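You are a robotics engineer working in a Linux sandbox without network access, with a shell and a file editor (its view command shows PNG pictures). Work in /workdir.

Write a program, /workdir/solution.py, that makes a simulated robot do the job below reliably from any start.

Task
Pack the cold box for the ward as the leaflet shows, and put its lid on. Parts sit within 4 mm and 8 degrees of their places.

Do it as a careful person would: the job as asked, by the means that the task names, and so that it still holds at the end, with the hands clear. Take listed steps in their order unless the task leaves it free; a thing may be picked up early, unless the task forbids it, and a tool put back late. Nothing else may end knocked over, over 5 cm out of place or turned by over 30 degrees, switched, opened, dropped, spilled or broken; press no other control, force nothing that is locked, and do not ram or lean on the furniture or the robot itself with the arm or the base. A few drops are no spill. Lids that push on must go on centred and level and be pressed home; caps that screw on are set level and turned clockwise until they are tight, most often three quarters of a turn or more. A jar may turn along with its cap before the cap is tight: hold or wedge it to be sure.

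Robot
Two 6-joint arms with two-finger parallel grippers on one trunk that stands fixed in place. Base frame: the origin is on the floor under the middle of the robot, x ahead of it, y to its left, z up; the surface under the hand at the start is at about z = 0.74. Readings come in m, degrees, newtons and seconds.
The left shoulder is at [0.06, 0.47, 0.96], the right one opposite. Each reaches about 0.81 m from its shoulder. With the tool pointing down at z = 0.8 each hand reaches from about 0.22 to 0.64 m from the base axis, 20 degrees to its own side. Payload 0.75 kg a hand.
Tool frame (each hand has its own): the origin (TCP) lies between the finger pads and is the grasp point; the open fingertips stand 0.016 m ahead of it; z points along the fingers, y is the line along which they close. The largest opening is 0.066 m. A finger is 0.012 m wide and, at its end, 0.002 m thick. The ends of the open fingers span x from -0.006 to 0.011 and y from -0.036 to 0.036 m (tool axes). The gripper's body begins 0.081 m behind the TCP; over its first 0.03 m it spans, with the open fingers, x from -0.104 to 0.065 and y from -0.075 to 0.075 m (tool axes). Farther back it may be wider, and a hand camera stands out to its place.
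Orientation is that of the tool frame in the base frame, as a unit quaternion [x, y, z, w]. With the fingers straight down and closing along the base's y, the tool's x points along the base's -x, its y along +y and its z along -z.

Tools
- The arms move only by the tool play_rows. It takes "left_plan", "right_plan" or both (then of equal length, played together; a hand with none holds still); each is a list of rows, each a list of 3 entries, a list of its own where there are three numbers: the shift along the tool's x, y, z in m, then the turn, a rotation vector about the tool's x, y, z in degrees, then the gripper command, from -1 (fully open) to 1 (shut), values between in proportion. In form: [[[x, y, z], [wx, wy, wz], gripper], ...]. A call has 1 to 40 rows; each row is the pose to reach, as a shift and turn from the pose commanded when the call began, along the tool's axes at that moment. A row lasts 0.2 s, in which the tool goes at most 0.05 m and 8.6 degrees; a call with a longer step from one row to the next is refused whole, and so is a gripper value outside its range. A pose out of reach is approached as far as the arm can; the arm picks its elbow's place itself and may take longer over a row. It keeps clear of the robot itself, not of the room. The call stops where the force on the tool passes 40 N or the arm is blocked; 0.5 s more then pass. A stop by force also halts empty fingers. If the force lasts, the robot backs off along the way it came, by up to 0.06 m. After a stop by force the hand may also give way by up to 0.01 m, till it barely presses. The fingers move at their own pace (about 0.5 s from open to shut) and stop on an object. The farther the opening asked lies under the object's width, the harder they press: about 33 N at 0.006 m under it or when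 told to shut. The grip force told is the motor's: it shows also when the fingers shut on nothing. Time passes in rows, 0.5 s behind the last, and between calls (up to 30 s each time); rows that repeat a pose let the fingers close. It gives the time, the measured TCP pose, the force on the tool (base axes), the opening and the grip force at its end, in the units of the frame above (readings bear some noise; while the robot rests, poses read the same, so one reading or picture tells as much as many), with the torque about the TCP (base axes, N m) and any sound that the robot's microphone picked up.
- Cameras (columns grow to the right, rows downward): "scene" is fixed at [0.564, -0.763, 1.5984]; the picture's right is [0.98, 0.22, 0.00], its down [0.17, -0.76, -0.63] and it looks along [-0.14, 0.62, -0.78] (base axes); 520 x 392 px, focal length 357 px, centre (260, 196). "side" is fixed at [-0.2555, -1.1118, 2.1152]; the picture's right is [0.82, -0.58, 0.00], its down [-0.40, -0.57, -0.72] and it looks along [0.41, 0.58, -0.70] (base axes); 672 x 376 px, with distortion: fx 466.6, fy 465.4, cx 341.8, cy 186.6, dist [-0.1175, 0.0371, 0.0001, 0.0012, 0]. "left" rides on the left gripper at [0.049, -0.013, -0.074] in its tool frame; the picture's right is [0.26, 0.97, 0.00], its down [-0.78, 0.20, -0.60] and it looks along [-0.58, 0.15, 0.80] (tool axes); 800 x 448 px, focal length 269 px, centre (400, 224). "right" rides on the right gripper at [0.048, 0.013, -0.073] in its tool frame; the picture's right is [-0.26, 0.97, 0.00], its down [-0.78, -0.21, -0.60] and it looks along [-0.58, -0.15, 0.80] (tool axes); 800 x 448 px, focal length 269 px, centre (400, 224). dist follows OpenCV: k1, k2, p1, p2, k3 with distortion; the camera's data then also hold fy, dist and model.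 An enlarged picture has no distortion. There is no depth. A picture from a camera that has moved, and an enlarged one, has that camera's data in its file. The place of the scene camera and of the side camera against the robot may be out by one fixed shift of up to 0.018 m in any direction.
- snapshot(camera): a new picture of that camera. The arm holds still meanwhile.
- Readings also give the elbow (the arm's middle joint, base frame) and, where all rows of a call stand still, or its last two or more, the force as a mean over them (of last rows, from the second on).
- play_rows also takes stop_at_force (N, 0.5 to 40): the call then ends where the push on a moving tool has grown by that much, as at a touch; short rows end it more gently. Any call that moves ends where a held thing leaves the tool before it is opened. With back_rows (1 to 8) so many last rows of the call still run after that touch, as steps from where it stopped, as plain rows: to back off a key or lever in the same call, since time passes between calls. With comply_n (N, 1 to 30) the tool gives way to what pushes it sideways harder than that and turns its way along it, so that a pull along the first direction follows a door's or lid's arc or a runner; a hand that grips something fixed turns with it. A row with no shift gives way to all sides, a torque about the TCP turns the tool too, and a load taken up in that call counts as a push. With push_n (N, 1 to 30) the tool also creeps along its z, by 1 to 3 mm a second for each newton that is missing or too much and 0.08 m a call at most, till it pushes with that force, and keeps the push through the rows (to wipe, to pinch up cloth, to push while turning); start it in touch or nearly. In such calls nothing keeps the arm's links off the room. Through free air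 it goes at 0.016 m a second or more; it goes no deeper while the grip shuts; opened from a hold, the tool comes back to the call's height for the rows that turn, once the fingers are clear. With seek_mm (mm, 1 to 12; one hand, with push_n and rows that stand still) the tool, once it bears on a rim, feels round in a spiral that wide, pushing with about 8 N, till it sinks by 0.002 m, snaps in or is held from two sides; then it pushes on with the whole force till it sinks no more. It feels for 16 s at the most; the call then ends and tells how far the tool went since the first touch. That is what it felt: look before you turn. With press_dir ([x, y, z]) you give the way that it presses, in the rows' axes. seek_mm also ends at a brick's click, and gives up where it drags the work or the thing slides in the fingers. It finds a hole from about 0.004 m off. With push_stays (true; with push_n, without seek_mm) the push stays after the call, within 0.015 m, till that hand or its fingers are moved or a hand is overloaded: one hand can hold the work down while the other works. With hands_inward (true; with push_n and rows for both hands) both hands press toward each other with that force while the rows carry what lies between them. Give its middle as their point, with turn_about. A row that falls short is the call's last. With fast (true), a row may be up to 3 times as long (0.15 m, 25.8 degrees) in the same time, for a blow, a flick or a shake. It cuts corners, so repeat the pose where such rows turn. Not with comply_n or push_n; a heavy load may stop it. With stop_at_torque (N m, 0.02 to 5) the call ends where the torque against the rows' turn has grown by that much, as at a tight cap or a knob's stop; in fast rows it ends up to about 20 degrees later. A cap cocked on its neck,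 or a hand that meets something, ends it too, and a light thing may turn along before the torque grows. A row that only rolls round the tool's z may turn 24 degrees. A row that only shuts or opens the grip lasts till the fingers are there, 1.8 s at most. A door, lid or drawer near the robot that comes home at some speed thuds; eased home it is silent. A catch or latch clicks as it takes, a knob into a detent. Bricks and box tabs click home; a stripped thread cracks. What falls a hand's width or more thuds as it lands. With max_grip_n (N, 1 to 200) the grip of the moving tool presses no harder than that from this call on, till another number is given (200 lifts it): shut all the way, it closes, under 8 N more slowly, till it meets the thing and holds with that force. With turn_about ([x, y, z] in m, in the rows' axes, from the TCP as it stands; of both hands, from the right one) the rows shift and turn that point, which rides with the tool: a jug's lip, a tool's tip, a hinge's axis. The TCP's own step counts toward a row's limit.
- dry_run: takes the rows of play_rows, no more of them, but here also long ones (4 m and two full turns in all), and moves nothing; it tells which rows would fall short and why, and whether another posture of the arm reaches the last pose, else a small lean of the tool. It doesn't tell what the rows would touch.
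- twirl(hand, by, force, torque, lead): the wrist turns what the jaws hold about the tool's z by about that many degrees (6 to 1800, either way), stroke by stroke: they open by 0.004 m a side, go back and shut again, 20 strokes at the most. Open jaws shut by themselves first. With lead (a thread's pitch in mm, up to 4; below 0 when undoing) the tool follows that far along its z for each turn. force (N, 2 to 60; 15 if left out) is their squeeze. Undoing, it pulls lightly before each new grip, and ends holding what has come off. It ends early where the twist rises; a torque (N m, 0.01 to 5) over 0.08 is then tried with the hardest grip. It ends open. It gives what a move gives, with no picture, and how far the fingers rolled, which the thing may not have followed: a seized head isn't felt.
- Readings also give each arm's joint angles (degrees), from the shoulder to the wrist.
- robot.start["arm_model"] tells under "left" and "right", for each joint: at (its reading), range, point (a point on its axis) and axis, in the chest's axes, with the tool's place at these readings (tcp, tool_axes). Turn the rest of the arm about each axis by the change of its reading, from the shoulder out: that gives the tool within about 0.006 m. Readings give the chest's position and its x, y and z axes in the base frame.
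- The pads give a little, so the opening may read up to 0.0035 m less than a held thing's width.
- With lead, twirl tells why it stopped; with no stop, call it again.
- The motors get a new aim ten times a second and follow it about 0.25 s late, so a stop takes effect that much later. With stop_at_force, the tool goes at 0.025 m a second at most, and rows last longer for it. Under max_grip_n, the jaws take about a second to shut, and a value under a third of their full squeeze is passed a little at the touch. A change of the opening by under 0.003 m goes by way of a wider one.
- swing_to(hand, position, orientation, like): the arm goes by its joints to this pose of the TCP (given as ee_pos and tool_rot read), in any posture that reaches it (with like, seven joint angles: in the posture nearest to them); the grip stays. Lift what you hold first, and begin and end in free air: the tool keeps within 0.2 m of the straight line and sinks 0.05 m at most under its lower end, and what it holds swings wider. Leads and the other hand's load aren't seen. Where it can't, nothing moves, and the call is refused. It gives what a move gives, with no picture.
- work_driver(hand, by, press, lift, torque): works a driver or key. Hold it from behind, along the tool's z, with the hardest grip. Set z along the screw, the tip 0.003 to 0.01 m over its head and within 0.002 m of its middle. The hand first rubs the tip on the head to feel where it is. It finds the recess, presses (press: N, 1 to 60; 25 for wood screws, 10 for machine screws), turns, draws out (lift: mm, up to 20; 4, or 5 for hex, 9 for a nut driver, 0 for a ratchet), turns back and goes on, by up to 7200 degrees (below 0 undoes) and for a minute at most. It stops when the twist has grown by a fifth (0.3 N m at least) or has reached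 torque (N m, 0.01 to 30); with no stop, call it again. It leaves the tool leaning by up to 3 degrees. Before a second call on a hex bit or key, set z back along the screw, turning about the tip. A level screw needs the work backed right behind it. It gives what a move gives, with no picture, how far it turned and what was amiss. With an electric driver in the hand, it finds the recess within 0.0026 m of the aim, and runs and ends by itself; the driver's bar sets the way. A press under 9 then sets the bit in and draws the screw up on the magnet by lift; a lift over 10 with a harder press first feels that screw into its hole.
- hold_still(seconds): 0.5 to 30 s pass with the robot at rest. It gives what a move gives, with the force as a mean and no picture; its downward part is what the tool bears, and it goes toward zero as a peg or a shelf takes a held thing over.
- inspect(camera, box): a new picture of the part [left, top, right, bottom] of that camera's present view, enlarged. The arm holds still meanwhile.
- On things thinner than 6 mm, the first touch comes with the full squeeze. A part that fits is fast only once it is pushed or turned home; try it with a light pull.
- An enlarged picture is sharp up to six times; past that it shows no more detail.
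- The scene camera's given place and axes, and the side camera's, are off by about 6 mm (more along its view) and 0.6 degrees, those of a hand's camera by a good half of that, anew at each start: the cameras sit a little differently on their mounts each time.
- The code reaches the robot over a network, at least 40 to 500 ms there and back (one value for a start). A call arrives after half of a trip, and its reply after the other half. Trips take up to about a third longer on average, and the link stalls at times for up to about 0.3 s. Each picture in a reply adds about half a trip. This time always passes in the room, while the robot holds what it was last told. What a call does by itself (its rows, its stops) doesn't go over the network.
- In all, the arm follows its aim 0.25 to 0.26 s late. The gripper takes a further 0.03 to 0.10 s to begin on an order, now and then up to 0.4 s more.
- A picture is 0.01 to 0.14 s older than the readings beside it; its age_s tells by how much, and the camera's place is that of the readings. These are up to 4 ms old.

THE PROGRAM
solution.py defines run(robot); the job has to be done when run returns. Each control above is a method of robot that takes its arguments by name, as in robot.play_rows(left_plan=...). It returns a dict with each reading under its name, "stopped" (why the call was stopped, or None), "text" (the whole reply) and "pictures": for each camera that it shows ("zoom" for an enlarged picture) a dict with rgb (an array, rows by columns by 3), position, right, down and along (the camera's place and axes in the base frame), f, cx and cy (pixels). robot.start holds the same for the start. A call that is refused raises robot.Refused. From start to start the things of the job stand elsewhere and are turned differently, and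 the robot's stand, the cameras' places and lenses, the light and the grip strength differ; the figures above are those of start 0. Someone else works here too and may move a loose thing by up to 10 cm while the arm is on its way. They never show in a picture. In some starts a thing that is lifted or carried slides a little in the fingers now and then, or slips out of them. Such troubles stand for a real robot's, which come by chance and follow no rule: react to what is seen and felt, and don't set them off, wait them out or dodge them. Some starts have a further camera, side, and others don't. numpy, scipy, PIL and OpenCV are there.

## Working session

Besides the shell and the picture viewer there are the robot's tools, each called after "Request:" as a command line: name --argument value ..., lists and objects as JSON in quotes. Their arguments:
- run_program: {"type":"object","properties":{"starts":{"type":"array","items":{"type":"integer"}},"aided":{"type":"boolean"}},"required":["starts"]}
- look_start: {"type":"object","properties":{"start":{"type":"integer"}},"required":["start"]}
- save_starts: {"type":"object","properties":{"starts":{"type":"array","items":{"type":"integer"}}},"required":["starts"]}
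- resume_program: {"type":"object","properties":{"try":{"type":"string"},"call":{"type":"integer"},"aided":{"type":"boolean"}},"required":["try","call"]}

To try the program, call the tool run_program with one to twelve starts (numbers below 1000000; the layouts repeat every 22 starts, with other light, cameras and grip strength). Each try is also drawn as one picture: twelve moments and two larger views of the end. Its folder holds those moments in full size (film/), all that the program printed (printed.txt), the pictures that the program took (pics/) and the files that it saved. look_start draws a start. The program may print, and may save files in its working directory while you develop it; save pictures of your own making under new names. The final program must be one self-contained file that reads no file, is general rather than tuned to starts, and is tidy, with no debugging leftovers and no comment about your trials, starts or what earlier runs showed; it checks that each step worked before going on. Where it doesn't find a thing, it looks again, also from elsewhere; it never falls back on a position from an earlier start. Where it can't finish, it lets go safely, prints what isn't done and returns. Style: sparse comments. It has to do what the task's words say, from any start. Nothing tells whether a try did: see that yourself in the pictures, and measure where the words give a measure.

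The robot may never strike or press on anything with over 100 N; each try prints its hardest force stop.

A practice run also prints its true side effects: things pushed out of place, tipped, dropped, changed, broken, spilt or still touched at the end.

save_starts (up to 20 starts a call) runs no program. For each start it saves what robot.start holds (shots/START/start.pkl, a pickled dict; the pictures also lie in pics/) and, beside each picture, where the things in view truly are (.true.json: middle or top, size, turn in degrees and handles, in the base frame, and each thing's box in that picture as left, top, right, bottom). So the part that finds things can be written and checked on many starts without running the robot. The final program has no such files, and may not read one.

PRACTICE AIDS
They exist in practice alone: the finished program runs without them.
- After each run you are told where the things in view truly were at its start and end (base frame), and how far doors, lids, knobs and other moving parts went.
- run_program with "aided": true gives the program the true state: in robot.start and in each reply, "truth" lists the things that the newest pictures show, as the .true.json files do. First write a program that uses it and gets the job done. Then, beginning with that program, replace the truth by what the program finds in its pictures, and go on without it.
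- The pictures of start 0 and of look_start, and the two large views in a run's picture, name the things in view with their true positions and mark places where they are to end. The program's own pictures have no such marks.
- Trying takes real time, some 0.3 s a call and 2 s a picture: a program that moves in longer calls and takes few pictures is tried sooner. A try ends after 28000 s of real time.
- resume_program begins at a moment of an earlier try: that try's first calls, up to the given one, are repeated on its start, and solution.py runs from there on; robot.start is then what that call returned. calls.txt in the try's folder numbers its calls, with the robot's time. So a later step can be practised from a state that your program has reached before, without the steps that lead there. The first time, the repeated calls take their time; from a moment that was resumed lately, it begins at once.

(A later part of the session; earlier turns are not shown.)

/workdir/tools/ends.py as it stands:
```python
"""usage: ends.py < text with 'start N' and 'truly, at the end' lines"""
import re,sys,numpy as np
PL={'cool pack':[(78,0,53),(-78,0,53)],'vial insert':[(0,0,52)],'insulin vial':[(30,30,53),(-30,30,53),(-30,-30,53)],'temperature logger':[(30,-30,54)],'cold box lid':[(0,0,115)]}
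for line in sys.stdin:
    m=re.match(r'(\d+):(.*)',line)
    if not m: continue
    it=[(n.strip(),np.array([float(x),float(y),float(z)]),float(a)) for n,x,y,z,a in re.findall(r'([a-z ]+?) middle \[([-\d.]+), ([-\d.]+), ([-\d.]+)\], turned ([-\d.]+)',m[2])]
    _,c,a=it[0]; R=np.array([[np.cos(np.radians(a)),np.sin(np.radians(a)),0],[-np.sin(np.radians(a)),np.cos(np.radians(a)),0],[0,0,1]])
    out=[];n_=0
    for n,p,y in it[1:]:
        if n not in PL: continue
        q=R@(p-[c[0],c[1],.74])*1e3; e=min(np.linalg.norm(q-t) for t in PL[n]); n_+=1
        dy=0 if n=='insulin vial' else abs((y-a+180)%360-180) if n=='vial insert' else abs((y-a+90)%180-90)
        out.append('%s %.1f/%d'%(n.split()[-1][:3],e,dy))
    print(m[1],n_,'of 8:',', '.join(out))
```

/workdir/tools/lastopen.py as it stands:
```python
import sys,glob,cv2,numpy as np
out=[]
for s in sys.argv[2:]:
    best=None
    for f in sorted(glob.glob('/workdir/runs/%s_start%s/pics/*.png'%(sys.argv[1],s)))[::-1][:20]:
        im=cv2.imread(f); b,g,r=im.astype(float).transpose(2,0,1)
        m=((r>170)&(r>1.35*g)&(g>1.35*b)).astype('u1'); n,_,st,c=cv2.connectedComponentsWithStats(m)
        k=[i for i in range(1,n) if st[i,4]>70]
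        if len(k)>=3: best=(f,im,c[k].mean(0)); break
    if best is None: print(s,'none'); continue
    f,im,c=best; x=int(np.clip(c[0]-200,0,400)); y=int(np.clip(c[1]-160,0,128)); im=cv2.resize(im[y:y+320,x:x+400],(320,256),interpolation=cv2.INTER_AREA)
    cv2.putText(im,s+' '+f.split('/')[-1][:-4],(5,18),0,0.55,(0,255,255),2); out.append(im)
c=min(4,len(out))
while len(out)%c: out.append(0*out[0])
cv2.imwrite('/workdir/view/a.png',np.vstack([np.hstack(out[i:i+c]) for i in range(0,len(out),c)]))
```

View /workdir/view/a.png

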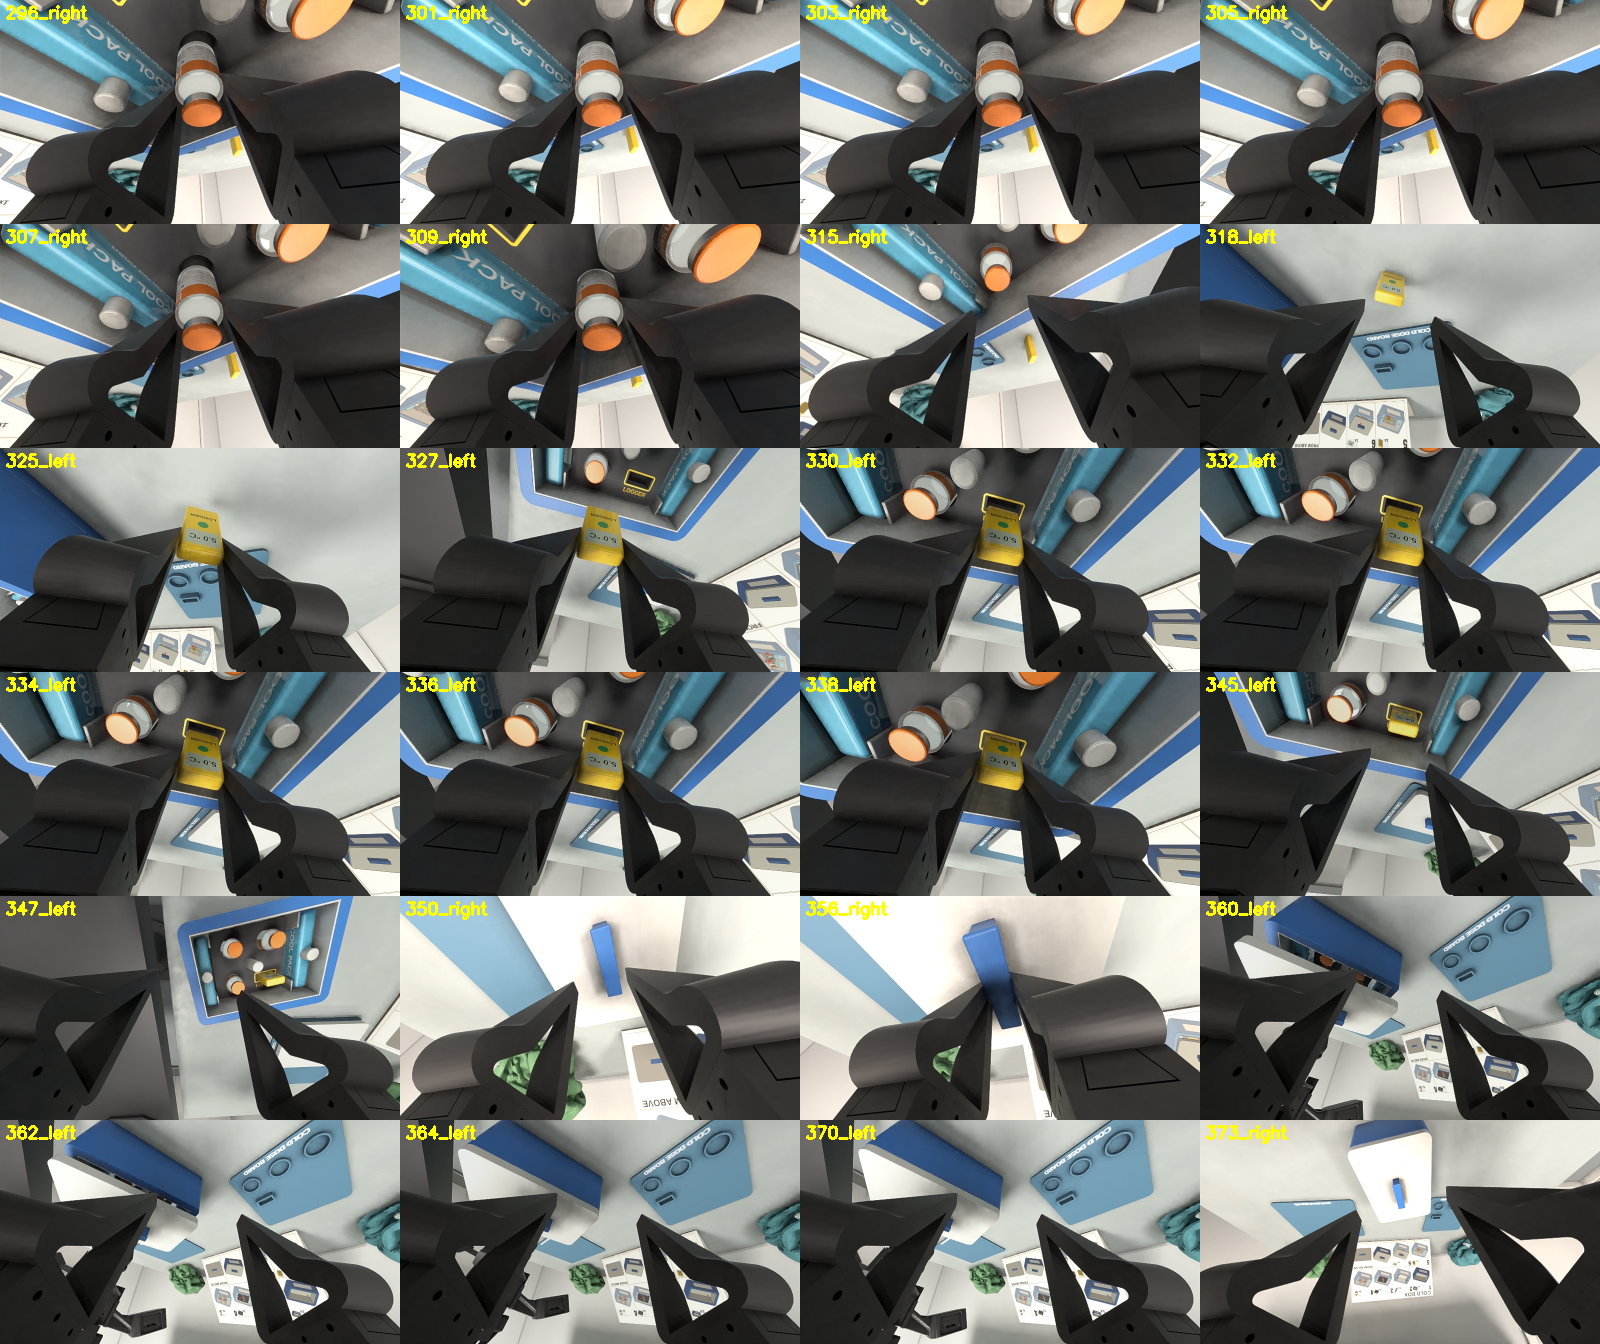

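Request:
run_program --starts '[420,421,422,433,434,435,436,437,438,440,423,425]'

```text
start 420: the program ran to its end; ended at 524 s after 299 calls; force stops 0; side effects: none; picture: runs/041_start420/film.png
truly, at the start (base frame, m): cold box middle [0.529, 0.055, 0.79], turned -89.0 degrees; vial insert middle [0.592, 0.326, 0.782], turned -9.0 degrees; insulin vial middle [0.335, 0.384, 0.769], turned 129.0 degrees; insulin vial middle [0.609, 0.202, 0.775], turned -49.0 degrees; insulin vial middle [0.376, -0.02, 0.769], turned -83.0 degrees; temperature logger middle [0.405, 0.04, 0.77], turned 38.0 degrees; cool pack middle [0.489, -0.43, 0.777], turned 126.0 degrees; cool pack middle [0.588, -0.352, 0.783], turned -7.0 degrees; cold box lid middle [0.53, -0.169, 0.769], turned 0.0 degrees; cool pack board middle [0.525, -0.225, 0.743], turned -90.0 degrees; cold dose board middle [0.525, 0.285, 0.749], turned -90.0 degrees; green t-shirt middle [0.781, -0.394, 0.786], its own corners (two of the hem, then the upper outer ends) [[0.683, -0.351, 0.742], [0.715, -0.37, 0.741], [0.685, -0.434, 0.77], [0.685, -0.419, 0.744]], the middle of its top edge [0.84, -0.415, 0.819], 12% lying open
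truly, at the end (base frame, m): cold box middle [0.311, 0.01, 0.79], turned -101.0 degrees; vial insert middle [0.31, 0.012, 0.792], turned -101.0 degrees; insulin vial middle [0.287, 0.047, 0.793], turned 120.0 degrees; insulin vial middle [0.345, 0.035, 0.793], turned -35.0 degrees; insulin vial middle [0.333, -0.024, 0.793], turned -138.0 degrees; temperature logger middle [0.274, -0.011, 0.794], turned 79.0 degrees; cool pack middle [0.298, -0.066, 0.793], turned -101.0 degrees; cool pack middle [0.324, 0.087, 0.793], turned 80.0 degrees; cold box lid middle [0.311, 0.011, 0.855], turned 79.0 degrees; cold dose board middle [0.525, 0.285, 0.749], turned -90.0 degrees; cool pack board middle [0.525, -0.225, 0.743], turned -90.0 degrees
The cold box is packed and closed.

start 421: the program ran to its end; ended at 569 s after 306 calls; force stops 0; side effects: none; picture: runs/041_start421/film.png
truly, at the start (base frame, m): cold box middle [0.575, 0.1, 0.79], turned -90.0 degrees; vial insert middle [0.647, 0.494, 0.776], turned 174.0 degrees; insulin vial middle [0.415, 0.403, 0.755], turned 83.0 degrees; insulin vial middle [0.421, 0.303, 0.769], turned 133.0 degrees; insulin vial middle [0.541, 0.252, 0.775], turned -155.0 degrees; temperature logger middle [0.447, 0.108, 0.77], turned 132.0 degrees; cool pack middle [0.405, -0.079, 0.777], turned 144.0 degrees; cool pack middle [0.521, -0.28, 0.783], turned -113.0 degrees; cold box lid middle [0.58, -0.119, 0.769], turned 0.0 degrees; cool pack board middle [0.575, -0.175, 0.743], turned -90.0 degrees; cold dose board middle [0.575, 0.335, 0.749], turned -90.0 degrees
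truly, at the end (base frame, m): cold box middle [0.315, 0.012, 0.79], turned -115.0 degrees; vial insert middle [0.313, 0.012, 0.792], turned -115.0 degrees; insulin vial middle [0.354, 0.025, 0.793], turned 98.0 degrees; insulin vial middle [0.328, -0.028, 0.793], turned 35.0 degrees; insulin vial middle [0.298, 0.053, 0.793], turned -178.0 degrees; temperature logger middle [0.274, -0.002, 0.794], turned -116.0 degrees; cool pack middle [0.345, 0.084, 0.793], turned 65.0 degrees; cool pack middle [0.282, -0.059, 0.793], turned -115.0 degrees; cold box lid middle [0.315, 0.01, 0.855], turned 65.0 degrees; cold dose board middle [0.575, 0.335, 0.749], turned -90.0 degrees
The cold box is packed and closed.

start 422: the program ran to its end; ended at 487 s after 280 calls; force stops 0; side effects: none; picture: runs/041_start422/film.png
truly, at the start (base frame, m): cold box middle [0.587, 0.051, 0.79], turned -176.0 degrees; vial insert middle [0.652, 0.267, 0.782], turned 85.0 degrees; insulin vial middle [0.459, 0.184, 0.769], turned -62.0 degrees; insulin vial middle [0.423, 0.433, 0.769], turned -125.0 degrees; insulin vial middle [0.394, 0.268, 0.769], turned 139.0 degrees; temperature logger middle [0.445, -0.014, 0.77], turned -16.0 degrees; cool pack middle [0.631, -0.235, 0.783], turned 166.0 degrees; cool pack middle [0.601, -0.429, 0.777], turned 75.0 degrees; cold box lid middle [0.464, -0.158, 0.769], turned 171.0 degrees; cool pack board middle [0.559, -0.233, 0.743], turned -90.0 degrees; cold dose board middle [0.589, 0.308, 0.749], turned -91.0 degrees
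truly, at the end (base frame, m): cold box middle [0.342, 0.053, 0.79], turned -162.0 degrees; vial insert middle [0.344, 0.052, 0.792], turned -162.0 degrees; insulin vial middle [0.383, 0.032, 0.793], turned -14.0 degrees; insulin vial middle [0.325, 0.013, 0.793], turned -118.0 degrees; insulin vial middle [0.363, 0.09, 0.793], turned 85.0 degrees; temperature logger middle [0.307, 0.072, 0.794], turned -162.0 degrees; cool pack middle [0.418, 0.078, 0.793], turned -162.0 degrees; cool pack middle [0.268, 0.031, 0.793], turned 17.0 degrees; cold box lid middle [0.342, 0.052, 0.855], turned -162.0 degrees; cold dose board middle [0.589, 0.308, 0.749], turned -91.0 degrees; cool pack board middle [0.559, -0.233, 0.743], turned -90.0 degrees
The cold box is packed and closed.

start 433: the program ran to its end; ended at 474 s after 256 calls; force stops 0; side effects: none; picture: runs/041_start433/film.png
truly, at the start (base frame, m): cold box middle [0.555, 0.016, 0.79], turned -2.0 degrees; vial insert middle [0.592, 0.397, 0.781], turned -92.0 degrees; insulin vial middle [0.42, 0.33, 0.775], turned -155.0 degrees; insulin vial middle [0.397, 0.022, 0.769], turned -131.0 degrees; insulin vial middle [0.486, 0.412, 0.769], turned 65.0 degrees; temperature logger middle [0.306, 0.342, 0.77], turned 162.0 degrees; cool pack middle [0.505, -0.275, 0.783], turned -90.0 degrees; cool pack middle [0.55, -0.43, 0.777], turned -57.0 degrees; cold box lid middle [0.53, -0.169, 0.769], turned 0.0 degrees; cool pack board middle [0.525, -0.225, 0.743], turned -90.0 degrees; cold dose board middle [0.525, 0.285, 0.749], turned -90.0 degrees
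truly, at the end (base frame, m): cold box middle [0.331, 0.004, 0.79], turned 13.0 degrees; vial insert middle [0.33, 0.003, 0.792], turned 14.0 degrees; insulin vial middle [0.309, -0.032, 0.793], turned -156.0 degrees; insulin vial middle [0.352, 0.039, 0.793], turned 9.0 degrees; temperature logger middle [0.366, -0.02, 0.794], turned 14.0 degrees; cool pack middle [0.256, -0.013, 0.793], turned -167.0 degrees; cool pack middle [0.408, 0.025, 0.793], turned 13.0 degrees; cold box lid middle [0.332, 0.004, 0.855], turned 13.0 degrees; cold dose board middle [0.525, 0.285, 0.749], turned -90.0 degrees; cool pack board middle [0.525, -0.225, 0.743], turned -90.0 degrees
The cold box is packed and closed.

start 434: the program ran to its end; ended at 563 s after 320 calls; force stops 0; side effects: none; picture: runs/041_start434/film.png
truly, at the start (base frame, m): cold box middle [0.545, 0.021, 0.79], turned 1.0 degrees; vial insert middle [0.639, 0.347, 0.781], turned -108.0 degrees; insulin vial middle [0.376, 0.224, 0.769], turned 30.0 degrees; insulin vial middle [0.727, 0.152, 0.755], turned 93.0 degrees; insulin vial middle [0.45, -0.096, 0.769], turned -131.0 degrees; temperature logger middle [0.408, 0.338, 0.77], turned 15.0 degrees; cool pack middle [0.555, -0.325, 0.783], turned -90.0 degrees; cool pack middle [0.416, -0.4, 0.75], turned -174.0 degrees; cold box lid middle [0.58, -0.219, 0.769], turned 0.0 degrees; cold dose board middle [0.576, 0.23, 0.749], turned -92.0 degrees; cool pack board middle [0.575, -0.275, 0.743], turned -90.0 degrees
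truly, at the end (base frame, m): cold box middle [0.334, 0.007, 0.79], turned 16.0 degrees; vial insert middle [0.333, 0.005, 0.792], turned 16.0 degrees; insulin vial middle [0.297, 0.027, 0.793], turned 5.0 degrees; insulin vial middle [0.353, 0.042, 0.793], turned -173.0 degrees; insulin vial middle [0.314, -0.031, 0.793], turned -115.0 degrees; temperature logger middle [0.371, -0.016, 0.794], turned 16.0 degrees; cool pack middle [0.26, -0.014, 0.793], turned -164.0 degrees; cool pack middle [0.41, 0.031, 0.793], turned 16.0 degrees; cold box lid middle [0.334, 0.006, 0.855], turned 16.0 degrees; cool pack board middle [0.575, -0.275, 0.743], turned -90.0 degrees; cold dose board middle [0.576, 0.23, 0.749], turned -92.0 degrees
The cold box is packed and closed.

start 435: the program ran to its end; ended at 443 s after 284 calls; force stops 0; side effects: none; picture: runs/041_start435/film.png
truly, at the start (base frame, m): cold box middle [0.525, 0.024, 0.79], turned -168.0 degrees; vial insert middle [0.506, 0.423, 0.781], turned -127.0 degrees; insulin vial middle [0.315, 0.217, 0.769], turned 19.0 degrees; insulin vial middle [0.546, 0.321, 0.775], turned -54.0 degrees; insulin vial middle [0.593, 0.222, 0.775], turned -59.0 degrees; temperature logger middle [0.409, 0.209, 0.746], turned 108.0 degrees; cool pack middle [0.505, -0.275, 0.783], turned -90.0 degrees; cool pack middle [0.552, -0.407, 0.78], turned 28.0 degrees; cold box lid middle [0.53, -0.169, 0.769], turned 0.0 degrees; cool pack board middle [0.525, -0.225, 0.743], turned -90.0 degrees
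truly, at the end (base frame, m): cold box middle [0.339, 0.011, 0.79], turned -166.0 degrees; vial insert middle [0.341, 0.01, 0.792], turned -166.0 degrees; insulin vial middle [0.377, -0.01, 0.793], turned -57.0 degrees; insulin vial middle [0.362, 0.046, 0.793], turned -113.0 degrees; insulin vial middle [0.319, -0.026, 0.793], turned -113.0 degrees; temperature logger middle [0.304, 0.031, 0.794], turned 14.0 degrees; cool pack middle [0.416, 0.032, 0.793], turned -166.0 degrees; cool pack middle [0.263, -0.008, 0.793], turned 14.0 degrees; cold box lid middle [0.339, 0.012, 0.855], turned 14.0 degrees; cold dose board middle [0.535, 0.305, 0.749], turned -78.0 degrees; cool pack board middle [0.525, -0.225, 0.743], turned -90.0 degrees
The cold box is packed and closed.

start 436: the program ran to its end; ended at 490 s after 270 calls; force stops 0; side effects: none; picture: runs/041_start436/film.png
truly, at the start (base frame, m): cold box middle [0.525, 0.05, 0.79], turned -90.0 degrees; vial insert middle [0.605, 0.385, 0.782], turned -4.0 degrees; insulin vial middle [0.387, 0.385, 0.769], turned 121.0 degrees; insulin vial middle [0.587, 0.196, 0.775], turned -28.0 degrees; insulin vial middle [0.364, 0.287, 0.769], turned 9.0 degrees; temperature logger middle [0.386, -0.068, 0.77], turned -103.0 degrees; cool pack middle [0.59, -0.506, 0.777], turned 54.0 degrees; cool pack middle [0.474, -0.293, 0.783], turned 86.0 degrees; cold box lid middle [0.53, -0.169, 0.769], turned 0.0 degrees; cold dose board middle [0.525, 0.285, 0.749], turned -90.0 degrees; cool pack board middle [0.525, -0.225, 0.743], turned -90.0 degrees
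truly, at the end (base frame, m): cold box middle [0.306, 0.01, 0.79], turned -88.0 degrees; vial insert middle [0.305, 0.01, 0.792], turned -88.0 degrees; insulin vial middle [0.334, 0.04, 0.793], turned -33.0 degrees; insulin vial middle [0.335, -0.019, 0.793], turned 1.0 degrees; insulin vial middle [0.274, 0.039, 0.793], turned 29.0 degrees; temperature logger middle [0.277, -0.02, 0.794], turned 92.0 degrees; cool pack middle [0.304, 0.088, 0.793], turned 92.0 degrees; cold box lid middle [0.305, 0.01, 0.855], turned 92.0 degrees; cold dose board middle [0.525, 0.285, 0.749], turned -90.0 degrees; cool pack board middle [0.525, -0.225, 0.743], turned -90.0 degrees
The cold box is packed and closed.

start 437: the program ran to its end; ended at 612 s after 332 calls; force stops 0; side effects: none; picture: runs/041_start437/film.png
truly, at the start (base frame, m): cold box middle [0.575, 0.0, 0.79], turned -90.0 degrees; vial insert middle [0.646, 0.314, 0.782], turned -96.0 degrees; insulin vial middle [0.368, 0.233, 0.769], turned -57.0 degrees; insulin vial middle [0.434, 0.074, 0.769], turned -54.0 degrees; insulin vial middle [0.656, 0.154, 0.775], turned -74.0 degrees; temperature logger middle [0.422, 0.264, 0.77], turned 165.0 degrees; cool pack middle [0.388, -0.099, 0.777], turned 175.0 degrees; cool pack middle [0.589, -0.477, 0.777], turned -33.0 degrees; cold box lid middle [0.58, -0.219, 0.769], turned 0.0 degrees; cold dose board middle [0.576, 0.238, 0.749], turned -84.0 degrees; cool pack board middle [0.575, -0.275, 0.743], turned -90.0 degrees
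truly, at the end (base frame, m): cold box middle [0.309, 0.0, 0.79], turned -92.0 degrees; vial insert middle [0.31, -0.001, 0.792], turned -93.0 degrees; insulin vial middle [0.34, 0.027, 0.793], turned 146.0 degrees; insulin vial middle [0.28, 0.03, 0.793], turned -89.0 degrees; temperature logger middle [0.278, -0.029, 0.794], turned -93.0 degrees; cool pack middle [0.303, -0.078, 0.793], turned -92.0 degrees; cool pack middle [0.309, 0.078, 0.793], turned 88.0 degrees; cold box lid middle [0.308, 0.0, 0.855], turned 88.0 degrees; cool pack board middle [0.575, -0.275, 0.743], turned -90.0 degrees; cold dose board middle [0.576, 0.238, 0.749], turned -84.0 degrees
The cold box is packed and closed.

start 438: the program ran to its end; ended at 567 s after 330 calls; force stops 0; side effects: none; picture: runs/041_start438/film.png
truly, at the start (base frame, m): cold box middle [0.383, 0.155, 0.79], turned -165.0 degrees; vial insert middle [0.583, 0.504, 0.781], turned -26.0 degrees; insulin vial middle [0.654, 0.164, 0.769], turned -153.0 degrees; insulin vial middle [0.571, 0.26, 0.769], turned -137.0 degrees; insulin vial middle [0.379, 0.501, 0.769], turned 155.0 degrees; temperature logger middle [0.611, 0.048, 0.77], turned -15.0 degrees; cool pack middle [0.555, -0.224, 0.783], turned 103.0 degrees; cool pack middle [0.571, -0.344, 0.777], turned -86.0 degrees; cold box lid middle [0.53, -0.069, 0.769], turned 0.0 degrees; cool pack board middle [0.525, -0.125, 0.743], turned -90.0 degrees; cold dose board middle [0.525, 0.385, 0.749], turned -90.0 degrees
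truly, at the end (base frame, m): cold box middle [0.312, 0.167, 0.79], turned -165.0 degrees; vial insert middle [0.313, 0.168, 0.792], turned -165.0 degrees; insulin vial middle [0.292, 0.131, 0.793], turned 106.0 degrees; insulin vial middle [0.333, 0.205, 0.793], turned 166.0 degrees; insulin vial middle [0.35, 0.148, 0.793], turned 173.0 degrees; temperature logger middle [0.277, 0.19, 0.794], turned -164.0 degrees; cool pack middle [0.389, 0.188, 0.793], turned -165.0 degrees; cool pack middle [0.237, 0.146, 0.793], turned 16.0 degrees; cold box lid middle [0.312, 0.168, 0.855], turned 15.0 degrees; cold dose board middle [0.525, 0.385, 0.749], turned -90.0 degrees
The cold box is packed and closed.

start 440: the program ran to its end; ended at 435 s after 235 calls; force stops 0; side effects: none; picture: runs/041_start440/film.png
truly, at the start (base frame, m): cold box middle [0.468, -0.058, 0.79], turned -177.0 degrees; vial insert middle [0.568, 0.215, 0.782], turned -90.0 degrees; insulin vial middle [0.43, 0.161, 0.775], turned 93.0 degrees; insulin vial middle [0.555, 0.117, 0.775], turned 173.0 degrees; insulin vial middle [0.624, 0.361, 0.769], turned -68.0 degrees; temperature logger middle [0.545, 0.071, 0.77], turned 64.0 degrees; cool pack middle [0.505, -0.375, 0.783], turned -90.0 degrees; cool pack middle [0.505, -0.532, 0.777], turned 80.0 degrees; cold box lid middle [0.53, -0.269, 0.769], turned 0.0 degrees; cold dose board middle [0.525, 0.185, 0.749], turned -90.0 degrees; cool pack board middle [0.525, -0.325, 0.743], turned -90.0 degrees
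truly, at the end (base frame, m): cold box middle [0.342, -0.04, 0.79], turned -165.0 degrees; vial insert middle [0.342, -0.04, 0.792], turned -165.0 degrees; insulin vial middle [0.363, -0.003, 0.793], turned 52.0 degrees; insulin vial middle [0.379, -0.062, 0.793], turned 176.0 degrees; insulin vial middle [0.32, -0.075, 0.793], turned -144.0 degrees; cool pack middle [0.266, -0.059, 0.793], turned -165.0 degrees; cool pack middle [0.419, -0.017, 0.793], turned -165.0 degrees; cold box lid middle [0.343, -0.04, 0.855], turned 15.0 degrees; cool pack board middle [0.525, -0.325, 0.743], turned -90.0 degrees
The cold box is packed and closed.

start 423: the program ran to its end; ended at 615 s after 315 calls; force stops 0; side effects: none; picture: runs/041_start423/film.png
truly, at the start (base frame, m): cold box middle [0.575, 0.1, 0.79], turned -95.0 degrees; vial insert middle [0.642, 0.45, 0.781], turned 32.0 degrees; insulin vial middle [0.422, 0.382, 0.755], turned 88.0 degrees; insulin vial middle [0.433, 0.49, 0.769], turned -143.0 degrees; insulin vial middle [0.432, 0.115, 0.769], turned 126.0 degrees; temperature logger middle [0.446, 0.028, 0.77], turned 154.0 degrees; cool pack middle [0.634, -0.302, 0.783], turned 2.0 degrees; cool pack middle [0.54, -0.379, 0.777], turned -49.0 degrees; cold box lid middle [0.58, -0.119, 0.769], turned 0.0 degrees; cold dose board middle [0.579, 0.336, 0.749], turned -88.0 degrees; cool pack board middle [0.575, -0.175, 0.743], turned -90.0 degrees
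truly, at the end (base frame, m): cold box middle [0.314, 0.006, 0.79], turned -94.0 degrees; vial insert middle [0.314, 0.006, 0.792], turned -94.0 degrees; insulin vial middle [0.342, -0.026, 0.793], turned -11.0 degrees; insulin vial middle [0.347, 0.034, 0.793], turned 39.0 degrees; insulin vial middle [0.286, 0.038, 0.793], turned 121.0 degrees; temperature logger middle [0.282, -0.022, 0.794], turned 87.0 degrees; cool pack middle [0.321, 0.086, 0.793], turned 86.0 degrees; cool pack middle [0.307, -0.073, 0.793], turned 86.0 degrees; cold box lid middle [0.315, 0.007, 0.855], turned 86.0 degrees; cold dose board middle [0.58, 0.336, 0.749], turned -88.0 degrees
The cold box is packed and closed.

start 425: the program ran to its end; ended at 515 s after 302 calls; force stops 0; side effects: none; picture: runs/041_start425/film.png
truly, at the start (base frame, m): cold box middle [0.537, -0.058, 0.79], turned 173.0 degrees; vial insert middle [0.601, 0.289, 0.782], turned 92.0 degrees; insulin vial middle [0.473, 0.359, 0.769], turned -148.0 degrees; insulin vial middle [0.371, -0.021, 0.769], turned -92.0 degrees; insulin vial middle [0.367, 0.299, 0.755], turned 77.0 degrees; temperature logger middle [0.308, 0.215, 0.77], turned -51.0 degrees; cool pack middle [0.505, -0.375, 0.783], turned -90.0 degrees; cool pack middle [0.595, -0.563, 0.777], turned 47.0 degrees; cold box lid middle [0.519, -0.27, 0.769], turned -177.0 degrees; cold dose board middle [0.517, 0.195, 0.749], turned -95.0 degrees; cool pack board middle [0.525, -0.325, 0.743], turned -90.0 degrees
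truly, at the end (base frame, m): cold box middle [0.337, -0.01, 0.79], turned 170.0 degrees; vial insert middle [0.338, -0.01, 0.792], turned 170.0 degrees; insulin vial middle [0.372, 0.014, 0.793], turned 136.0 degrees; insulin vial middle [0.303, -0.034, 0.793], turned -27.0 degrees; insulin vial middle [0.363, -0.046, 0.793], turned -168.0 degrees; temperature logger middle [0.313, 0.025, 0.794], turned 170.0 degrees; cool pack middle [0.259, 0.003, 0.793], turned 171.0 degrees; cool pack middle [0.415, -0.022, 0.793], turned -9.0 degrees; cold box lid middle [0.337, -0.011, 0.855], turned 170.0 degrees; cool pack board middle [0.525, -0.325, 0.743], turned -90.0 degrees; cold dose board middle [0.517, 0.195, 0.749], turned -95.0 degrees
The cold box is packed and closed.
```

```bash
cd /workdir && md5sum solution.py exp/final_040.py && python3 tools/ends.py <<'E'
420: cold box middle [0.311, 0.01, 0.79], turned -101.0 degrees; vial insert middle [0.31, 0.012, 0.792], turned -101.0 degrees; insulin vial middle [0.287, 0.047, 0.793], turned 120.0 degrees; insulin vial middle [0.345, 0.035, 0.793], turned -35.0 degrees; insulin vial middle [0.333, -0.024, 0.793], turned -138.0 degrees; temperature logger middle [0.274, -0.011, 0.794], turned 79.0 degrees; cool pack middle [0.298, -0.066, 0.793], turned -101.0 degrees; cool pack middle [0.324, 0.087, 0.793], turned 80.0 degrees; cold box lid middle [0.311, 0.011, 0.855], turned 79.0 degrees
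421: cold box middle [0.315, 0.012, 0.79], turned -115.0 degrees; vial insert middle [0.313, 0.012, 0.792], turned -115.0 degrees; insulin vial middle [0.354, 0.025, 0.793], turned 98.0 degrees; insulin vial middle [0.328, -0.028, 0.793], turned 35.0 degrees; insulin vial middle [0.298, 0.053, 0.793], turned -178.0 degrees; temperature logger middle [0.274, -0.002, 0.794], turned -116.0 degrees; cool pack middle [0.345, 0.084, 0.793], turned 65.0 degrees; cool pack middle [0.282, -0.059, 0.793], turned -115.0 degrees; cold box lid middle [0.315, 0.01, 0.855], turned 65.0 degrees
422: cold box middle [0.342, 0.053, 0.79], turned -162.0 degrees; vial insert middle [0.344, 0.052, 0.792], turned -162.0 degrees; insulin vial middle [0.383, 0.032, 0.793], turned -14.0 degrees; insulin vial middle [0.325, 0.013, 0.793], turned -118.0 degrees; insulin vial middle [0.363, 0.09, 0.793], turned 85.0 degrees; temperature logger middle [0.307, 0.072, 0.794], turned -162.0 degrees; cool pack middle [0.418, 0.078, 0.793], turned -162.0 degrees; cool pack middle [0.268, 0.031, 0.793], turned 17.0 degrees; cold box lid middle [0.342, 0.052, 0.855], turned -162.0 degrees
433: cold box middle [0.331, 0.004, 0.79], turned 13.0 degrees; vial insert middle [0.33, 0.003, 0.792], turned 14.0 degrees; insulin vial middle [0.309, -0.032, 0.793], turned -156.0 degrees; insulin vial middle [0.352, 0.039, 0.793], turned 9.0 degrees; temperature logger middle [0.366, -0.02, 0.794], turned 14.0 degrees; cool pack middle [0.256, -0.013, 0.793], turned -167.0 degrees; cool pack middle [0.408, 0.025, 0.793], turned 13.0 degrees; cold box lid middle [0.332, 0.004, 0.855], turned 13.0 degrees
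434: cold box middle [0.334, 0.007, 0.79], turned 16.0 degrees; vial insert middle [0.333, 0.005, 0.792], turned 16.0 degrees; insulin vial middle [0.297, 0.027, 0.793], turned 5.0 degrees; insulin vial middle [0.353, 0.042, 0.793], turned -173.0 degrees; insulin vial middle [0.314, -0.031, 0.793], turned -115.0 degrees; temperature logger middle [0.371, -0.016, 0.794], turned 16.0 degrees; cool pack middle [0.26, -0.014, 0.793], turned -164.0 degrees; cool pack middle [0.41, 0.031, 0.793], turned 16.0 degrees; cold box lid middle [0.334, 0.006, 0.855], turned 16.0 degrees
435: cold box middle [0.339, 0.011, 0.79], turned -166.0 degrees; vial insert middle [0.341, 0.01, 0.792], turned -166.0 degrees; insulin vial middle [0.377, -0.01, 0.793], turned -57.0 degrees; insulin vial middle [0.362, 0.046, 0.793], turned -113.0 degrees; insulin vial middle [0.319, -0.026, 0.793], turned -113.0 degrees; temperature logger middle [0.304, 0.031, 0.794], turned 14.0 degrees; cool pack middle [0.416, 0.032, 0.793], turned -166.0 degrees; cool pack middle [0.263, -0.008, 0.793], turned 14.0 degrees; cold box lid middle [0.339, 0.012, 0.855], turned 14.0 degrees
436: cold box middle [0.306, 0.01, 0.79], turned -88.0 degrees; vial insert middle [0.305, 0.01, 0.792], turned -88.0 degrees; insulin vial middle [0.334, 0.04, 0.793], turned -33.0 degrees; insulin vial middle [0.335, -0.019, 0.793], turned 1.0 degrees; insulin vial middle [0.274, 0.039, 0.793], turned 29.0 degrees; temperature logger middle [0.277, -0.02, 0.794], turned 92.0 degrees; cool pack middle [0.304, 0.088, 0.793], turned 92.0 degrees; cold box lid middle [0.305, 0.01, 0.855], turned 92.0 degrees
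437: cold box middle [0.309, 0.0, 0.79], turned -92.0 degrees; vial insert middle [0.31, -0.001, 0.792], turned -93.0 degrees; insulin vial middle [0.34, 0.027, 0.793], turned 146.0 degrees; insulin vial middle [0.28, 0.03, 0.793], turned -89.0 degrees; temperature logger middle [0.278, -0.029, 0.794], turned -93.0 degrees; cool pack middle [0.303, -0.078, 0.793], turned -92.0 degrees; cool pack middle [0.309, 0.078, 0.793], turned 88.0 degrees; cold box lid middle [0.308, 0.0, 0.855], turned 88.0 degrees
438: cold box middle [0.312, 0.167, 0.79], turned -165.0 degrees; vial insert middle [0.313, 0.168, 0.792], turned -165.0 degrees; insulin vial middle [0.292, 0.131, 0.793], turned 106.0 degrees; insulin vial middle [0.333, 0.205, 0.793], turned 166.0 degrees; insulin vial middle [0.35, 0.148, 0.793], turned 173.0 degrees; temperature logger middle [0.277, 0.19, 0.794], turned -164.0 degrees; cool pack middle [0.389, 0.188, 0.793], turned -165.0 degrees; cool pack middle [0.237, 0.146, 0.793], turned 16.0 degrees; cold box lid middle [0.312, 0.168, 0.855], turned 15.0 degrees
440: cold box middle [0.342, -0.04, 0.79], turned -165.0 degrees; vial insert middle [0.342, -0.04, 0.792], turned -165.0 degrees; insulin vial middle [0.363, -0.003, 0.793], turned 52.0 degrees; insulin vial middle [0.379, -0.062, 0.793], turned 176.0 degrees; insulin vial middle [0.32, -0.075, 0.793], turned -144.0 degrees; cool pack middle [0.266, -0.059, 0.793], turned -165.0 degrees; cool pack middle [0.419, -0.017, 0.793], turned -165.0 degrees; cold box lid middle [0.343, -0.04, 0.855], turned 15.0 degrees
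423: cold box middle [0.314, 0.006, 0.79], turned -94.0 degrees; vial insert middle [0.314, 0.006, 0.792], turned -94.0 degrees; insulin vial middle [0.342, -0.026, 0.793], turned -11.0 degrees; insulin vial middle [0.347, 0.034, 0.793], turned 39.0 degrees; insulin vial middle [0.286, 0.038, 0.793], turned 121.0 degrees; temperature logger middle [0.282, -0.022, 0.794], turned 87.0 degrees; cool pack middle [0.321, 0.086, 0.793], turned 86.0 degrees; cool pack middle [0.307, -0.073, 0.793], turned 86.0 degrees; cold box lid middle [0.315, 0.007, 0.855], turned 86.0 degrees
425: cold box middle [0.337, -0.01, 0.79], turned 170.0 degrees; vial insert middle [0.338, -0.01, 0.792], turned 170.0 degrees; insulin vial middle [0.372, 0.014, 0.793], turned 136.0 degrees; insulin vial middle [0.303, -0.034, 0.793], turned -27.0 degrees; insulin vial middle [0.363, -0.046, 0.793], turned -168.0 degrees; temperature logger middle [0.313, 0.025, 0.794], turned 170.0 degrees; cool pack middle [0.259, 0.003, 0.793], turned 171.0 degrees; cool pack middle [0.415, -0.022, 0.793], turned -9.0 degrees; cold box lid middle [0.337, -0.011, 0.855], turned 170.0 degrees
E
python3 tools/lastopen.py 041 433 436 437 440; cut -d' ' -f4- runs/04[01]_*/calls.txt | sort | uniq -c | sort -rn | head
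```

```text
3eea0048f0e7d476982defc75785c6f9  solution.py
3eea0048f0e7d476982defc75785c6f9  exp/final_040.py
420 8 of 8: ins 2.2/0, via 1.8/0, via 1.7/0, via 2.1/0, log 3.3/0, pac 2.0/0, pac 1.9/1, lid 1.0/0
421 8 of 8: ins 2.0/0, via 1.7/0, via 1.5/0, via 2.7/0, log 1.2/1, pac 3.2/0, pac 0.3/0, lid 2.0/0
422 8 of 8: ins 2.2/0, via 3.6/0, via 3.2/0, via 1.9/0, log 2.8/0, pac 2.0/0, pac 2.1/1, lid 1.0/0
433 7 of 8: ins 1.4/1, via 0.5/0, via 1.8/0, log 1.8/1, pac 1.1/0, pac 3.6/0, lid 1.0/0
434 8 of 8: ins 2.2/0, via 0.6/0, via 2.6/0, via 1.1/0, log 2.4/0, pac 1.1/0, pac 2.7/0, lid 1.0/0
435 8 of 8: ins 2.2/0, via 1.8/0, via 1.8/0, via 2.0/0, log 2.3/0, pac 2.5/0, pac 0.3/0, lid 1.0/0
436 7 of 8: ins 1.0/0, via 1.4/0, via 2.0/0, via 1.0/0, log 1.0/0, pac 0.7/0, lid 1.0/0
437 7 of 8: ins 1.4/1, via 1.9/0, via 1.0/0, log 0.1/1, pac 3.3/0, pac 2.7/0, lid 1.0/0
438 8 of 8: ins 1.4/0, via 1.4/0, via 1.3/0, via 2.5/0, log 2.5/1, pac 1.8/0, pac 0.9/1, lid 1.0/0
440 7 of 8: ins 0.0/0, via 0.3/0, via 0.8/0, via 1.9/0, pac 1.4/0, pac 3.3/0, lid 1.0/0
423 8 of 8: ins 0.0/0, via 0.2/0, via 1.0/0, via 0.2/0, log 0.2/1, pac 2.7/0, pac 2.0/0, lid 1.4/0
425 8 of 8: ins 1.0/0, via 0.4/0, via 0.8/0, via 2.1/0, log 0.4/0, pac 1.3/1, pac 1.9/1, lid 1.0/0
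   4758 play_rows
   2215 snapshot
```

View /workdir/view/a.png

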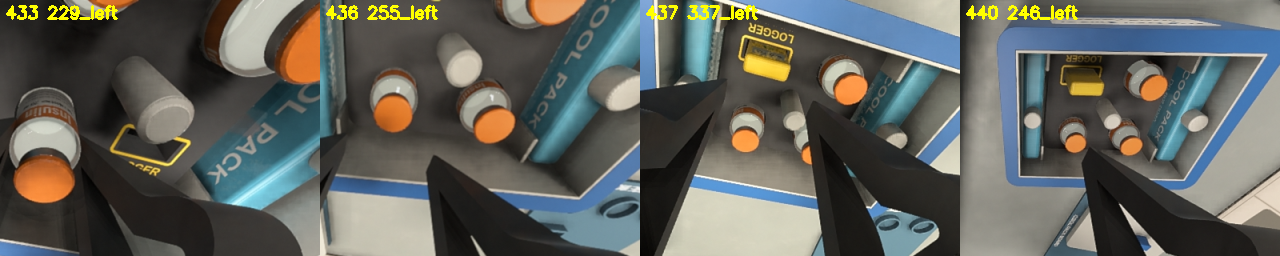

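```bash
cd /workdir && ls runs/041_start433/pics | tail -8; cat runs/041_start433/pics/$(ls runs/041_start433/pics | grep json | tail -1) | head -c 600; echo; python3 - <<'E'
import glob,cv2,numpy as np
out=[]
for s in (433,436):
    for f in sorted(glob.glob(f'runs/041_start{s}/pics/*.png'))[-11:-7]:
        im=cv2.resize(cv2.imread(f),(400,224),interpolation=cv2.INTER_AREA); cv2.putText(im,f'{s} '+f.split('/')[-1][:-4],(5,18),0,.55,(0,255,255),2); out.append(im)
cv2.imwrite('view/a.png',np.vstack([np.hstack(out[i:i+4]) for i in range(0,8,4)]))
E
```

```text
279_left.json
279_left.png
281_left.json
281_left.png
288_left.json
288_left.png
291_right.json
291_right.png
{"position": [0.2065, -0.16, 1.1053], "right": [-0.7009, 0.7029, 0.121], "down": [0.4744, 0.3328, 0.815], "along": [0.5326, 0.6287, -0.5667], "f": 268.8, "cx": 400.0, "cy": 224.0, "age_s": 0.025}
```

View /workdir/view/a.png

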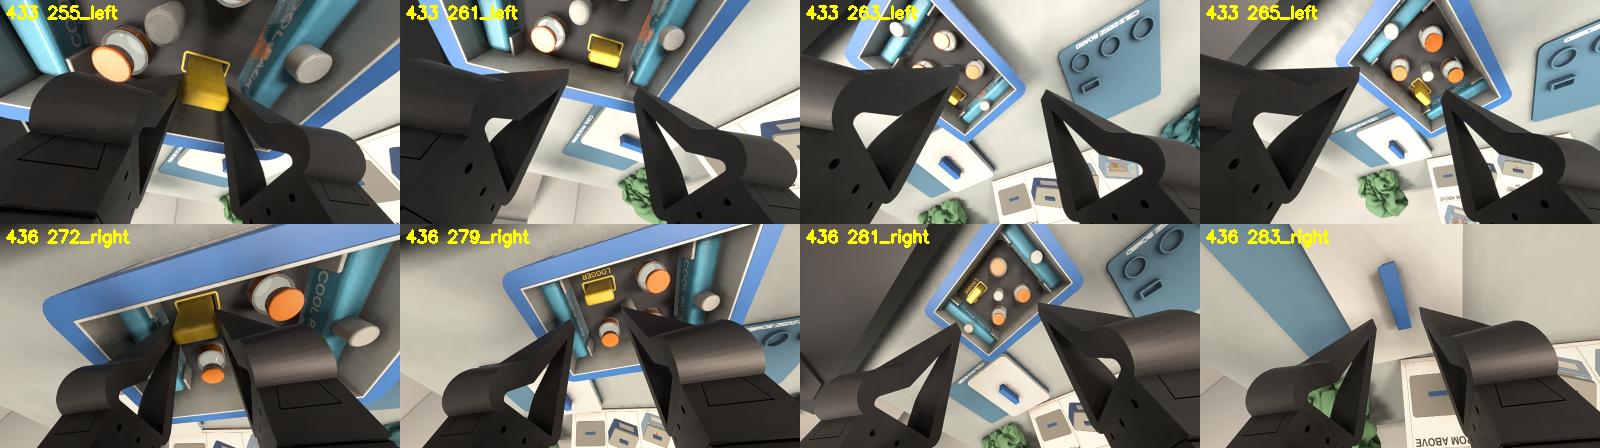

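```bash
cd /workdir && ls -d runs/023_* | sed 's/.*start//' | tr '\n' ' '; echo; ls -d runs/*_start5; md5sum solution.py runs/040_start401/solution.py runs/041_start425/solution.py; grep -l SLIPPED runs/03[79]_*/debug.txt
```

```text
220 221 222 223 224 225 226 227 228 229 230 231 
runs/003_start5
runs/004_start5
runs/011_start5
runs/013_start5
runs/015_start5
runs/018_start5
3eea0048f0e7d476982defc75785c6f9  solution.py
3eea0048f0e7d476982defc75785c6f9  runs/040_start401/solution.py
3eea0048f0e7d476982defc75785c6f9  runs/041_start425/solution.py
runs/037_start387/debug.txt
```

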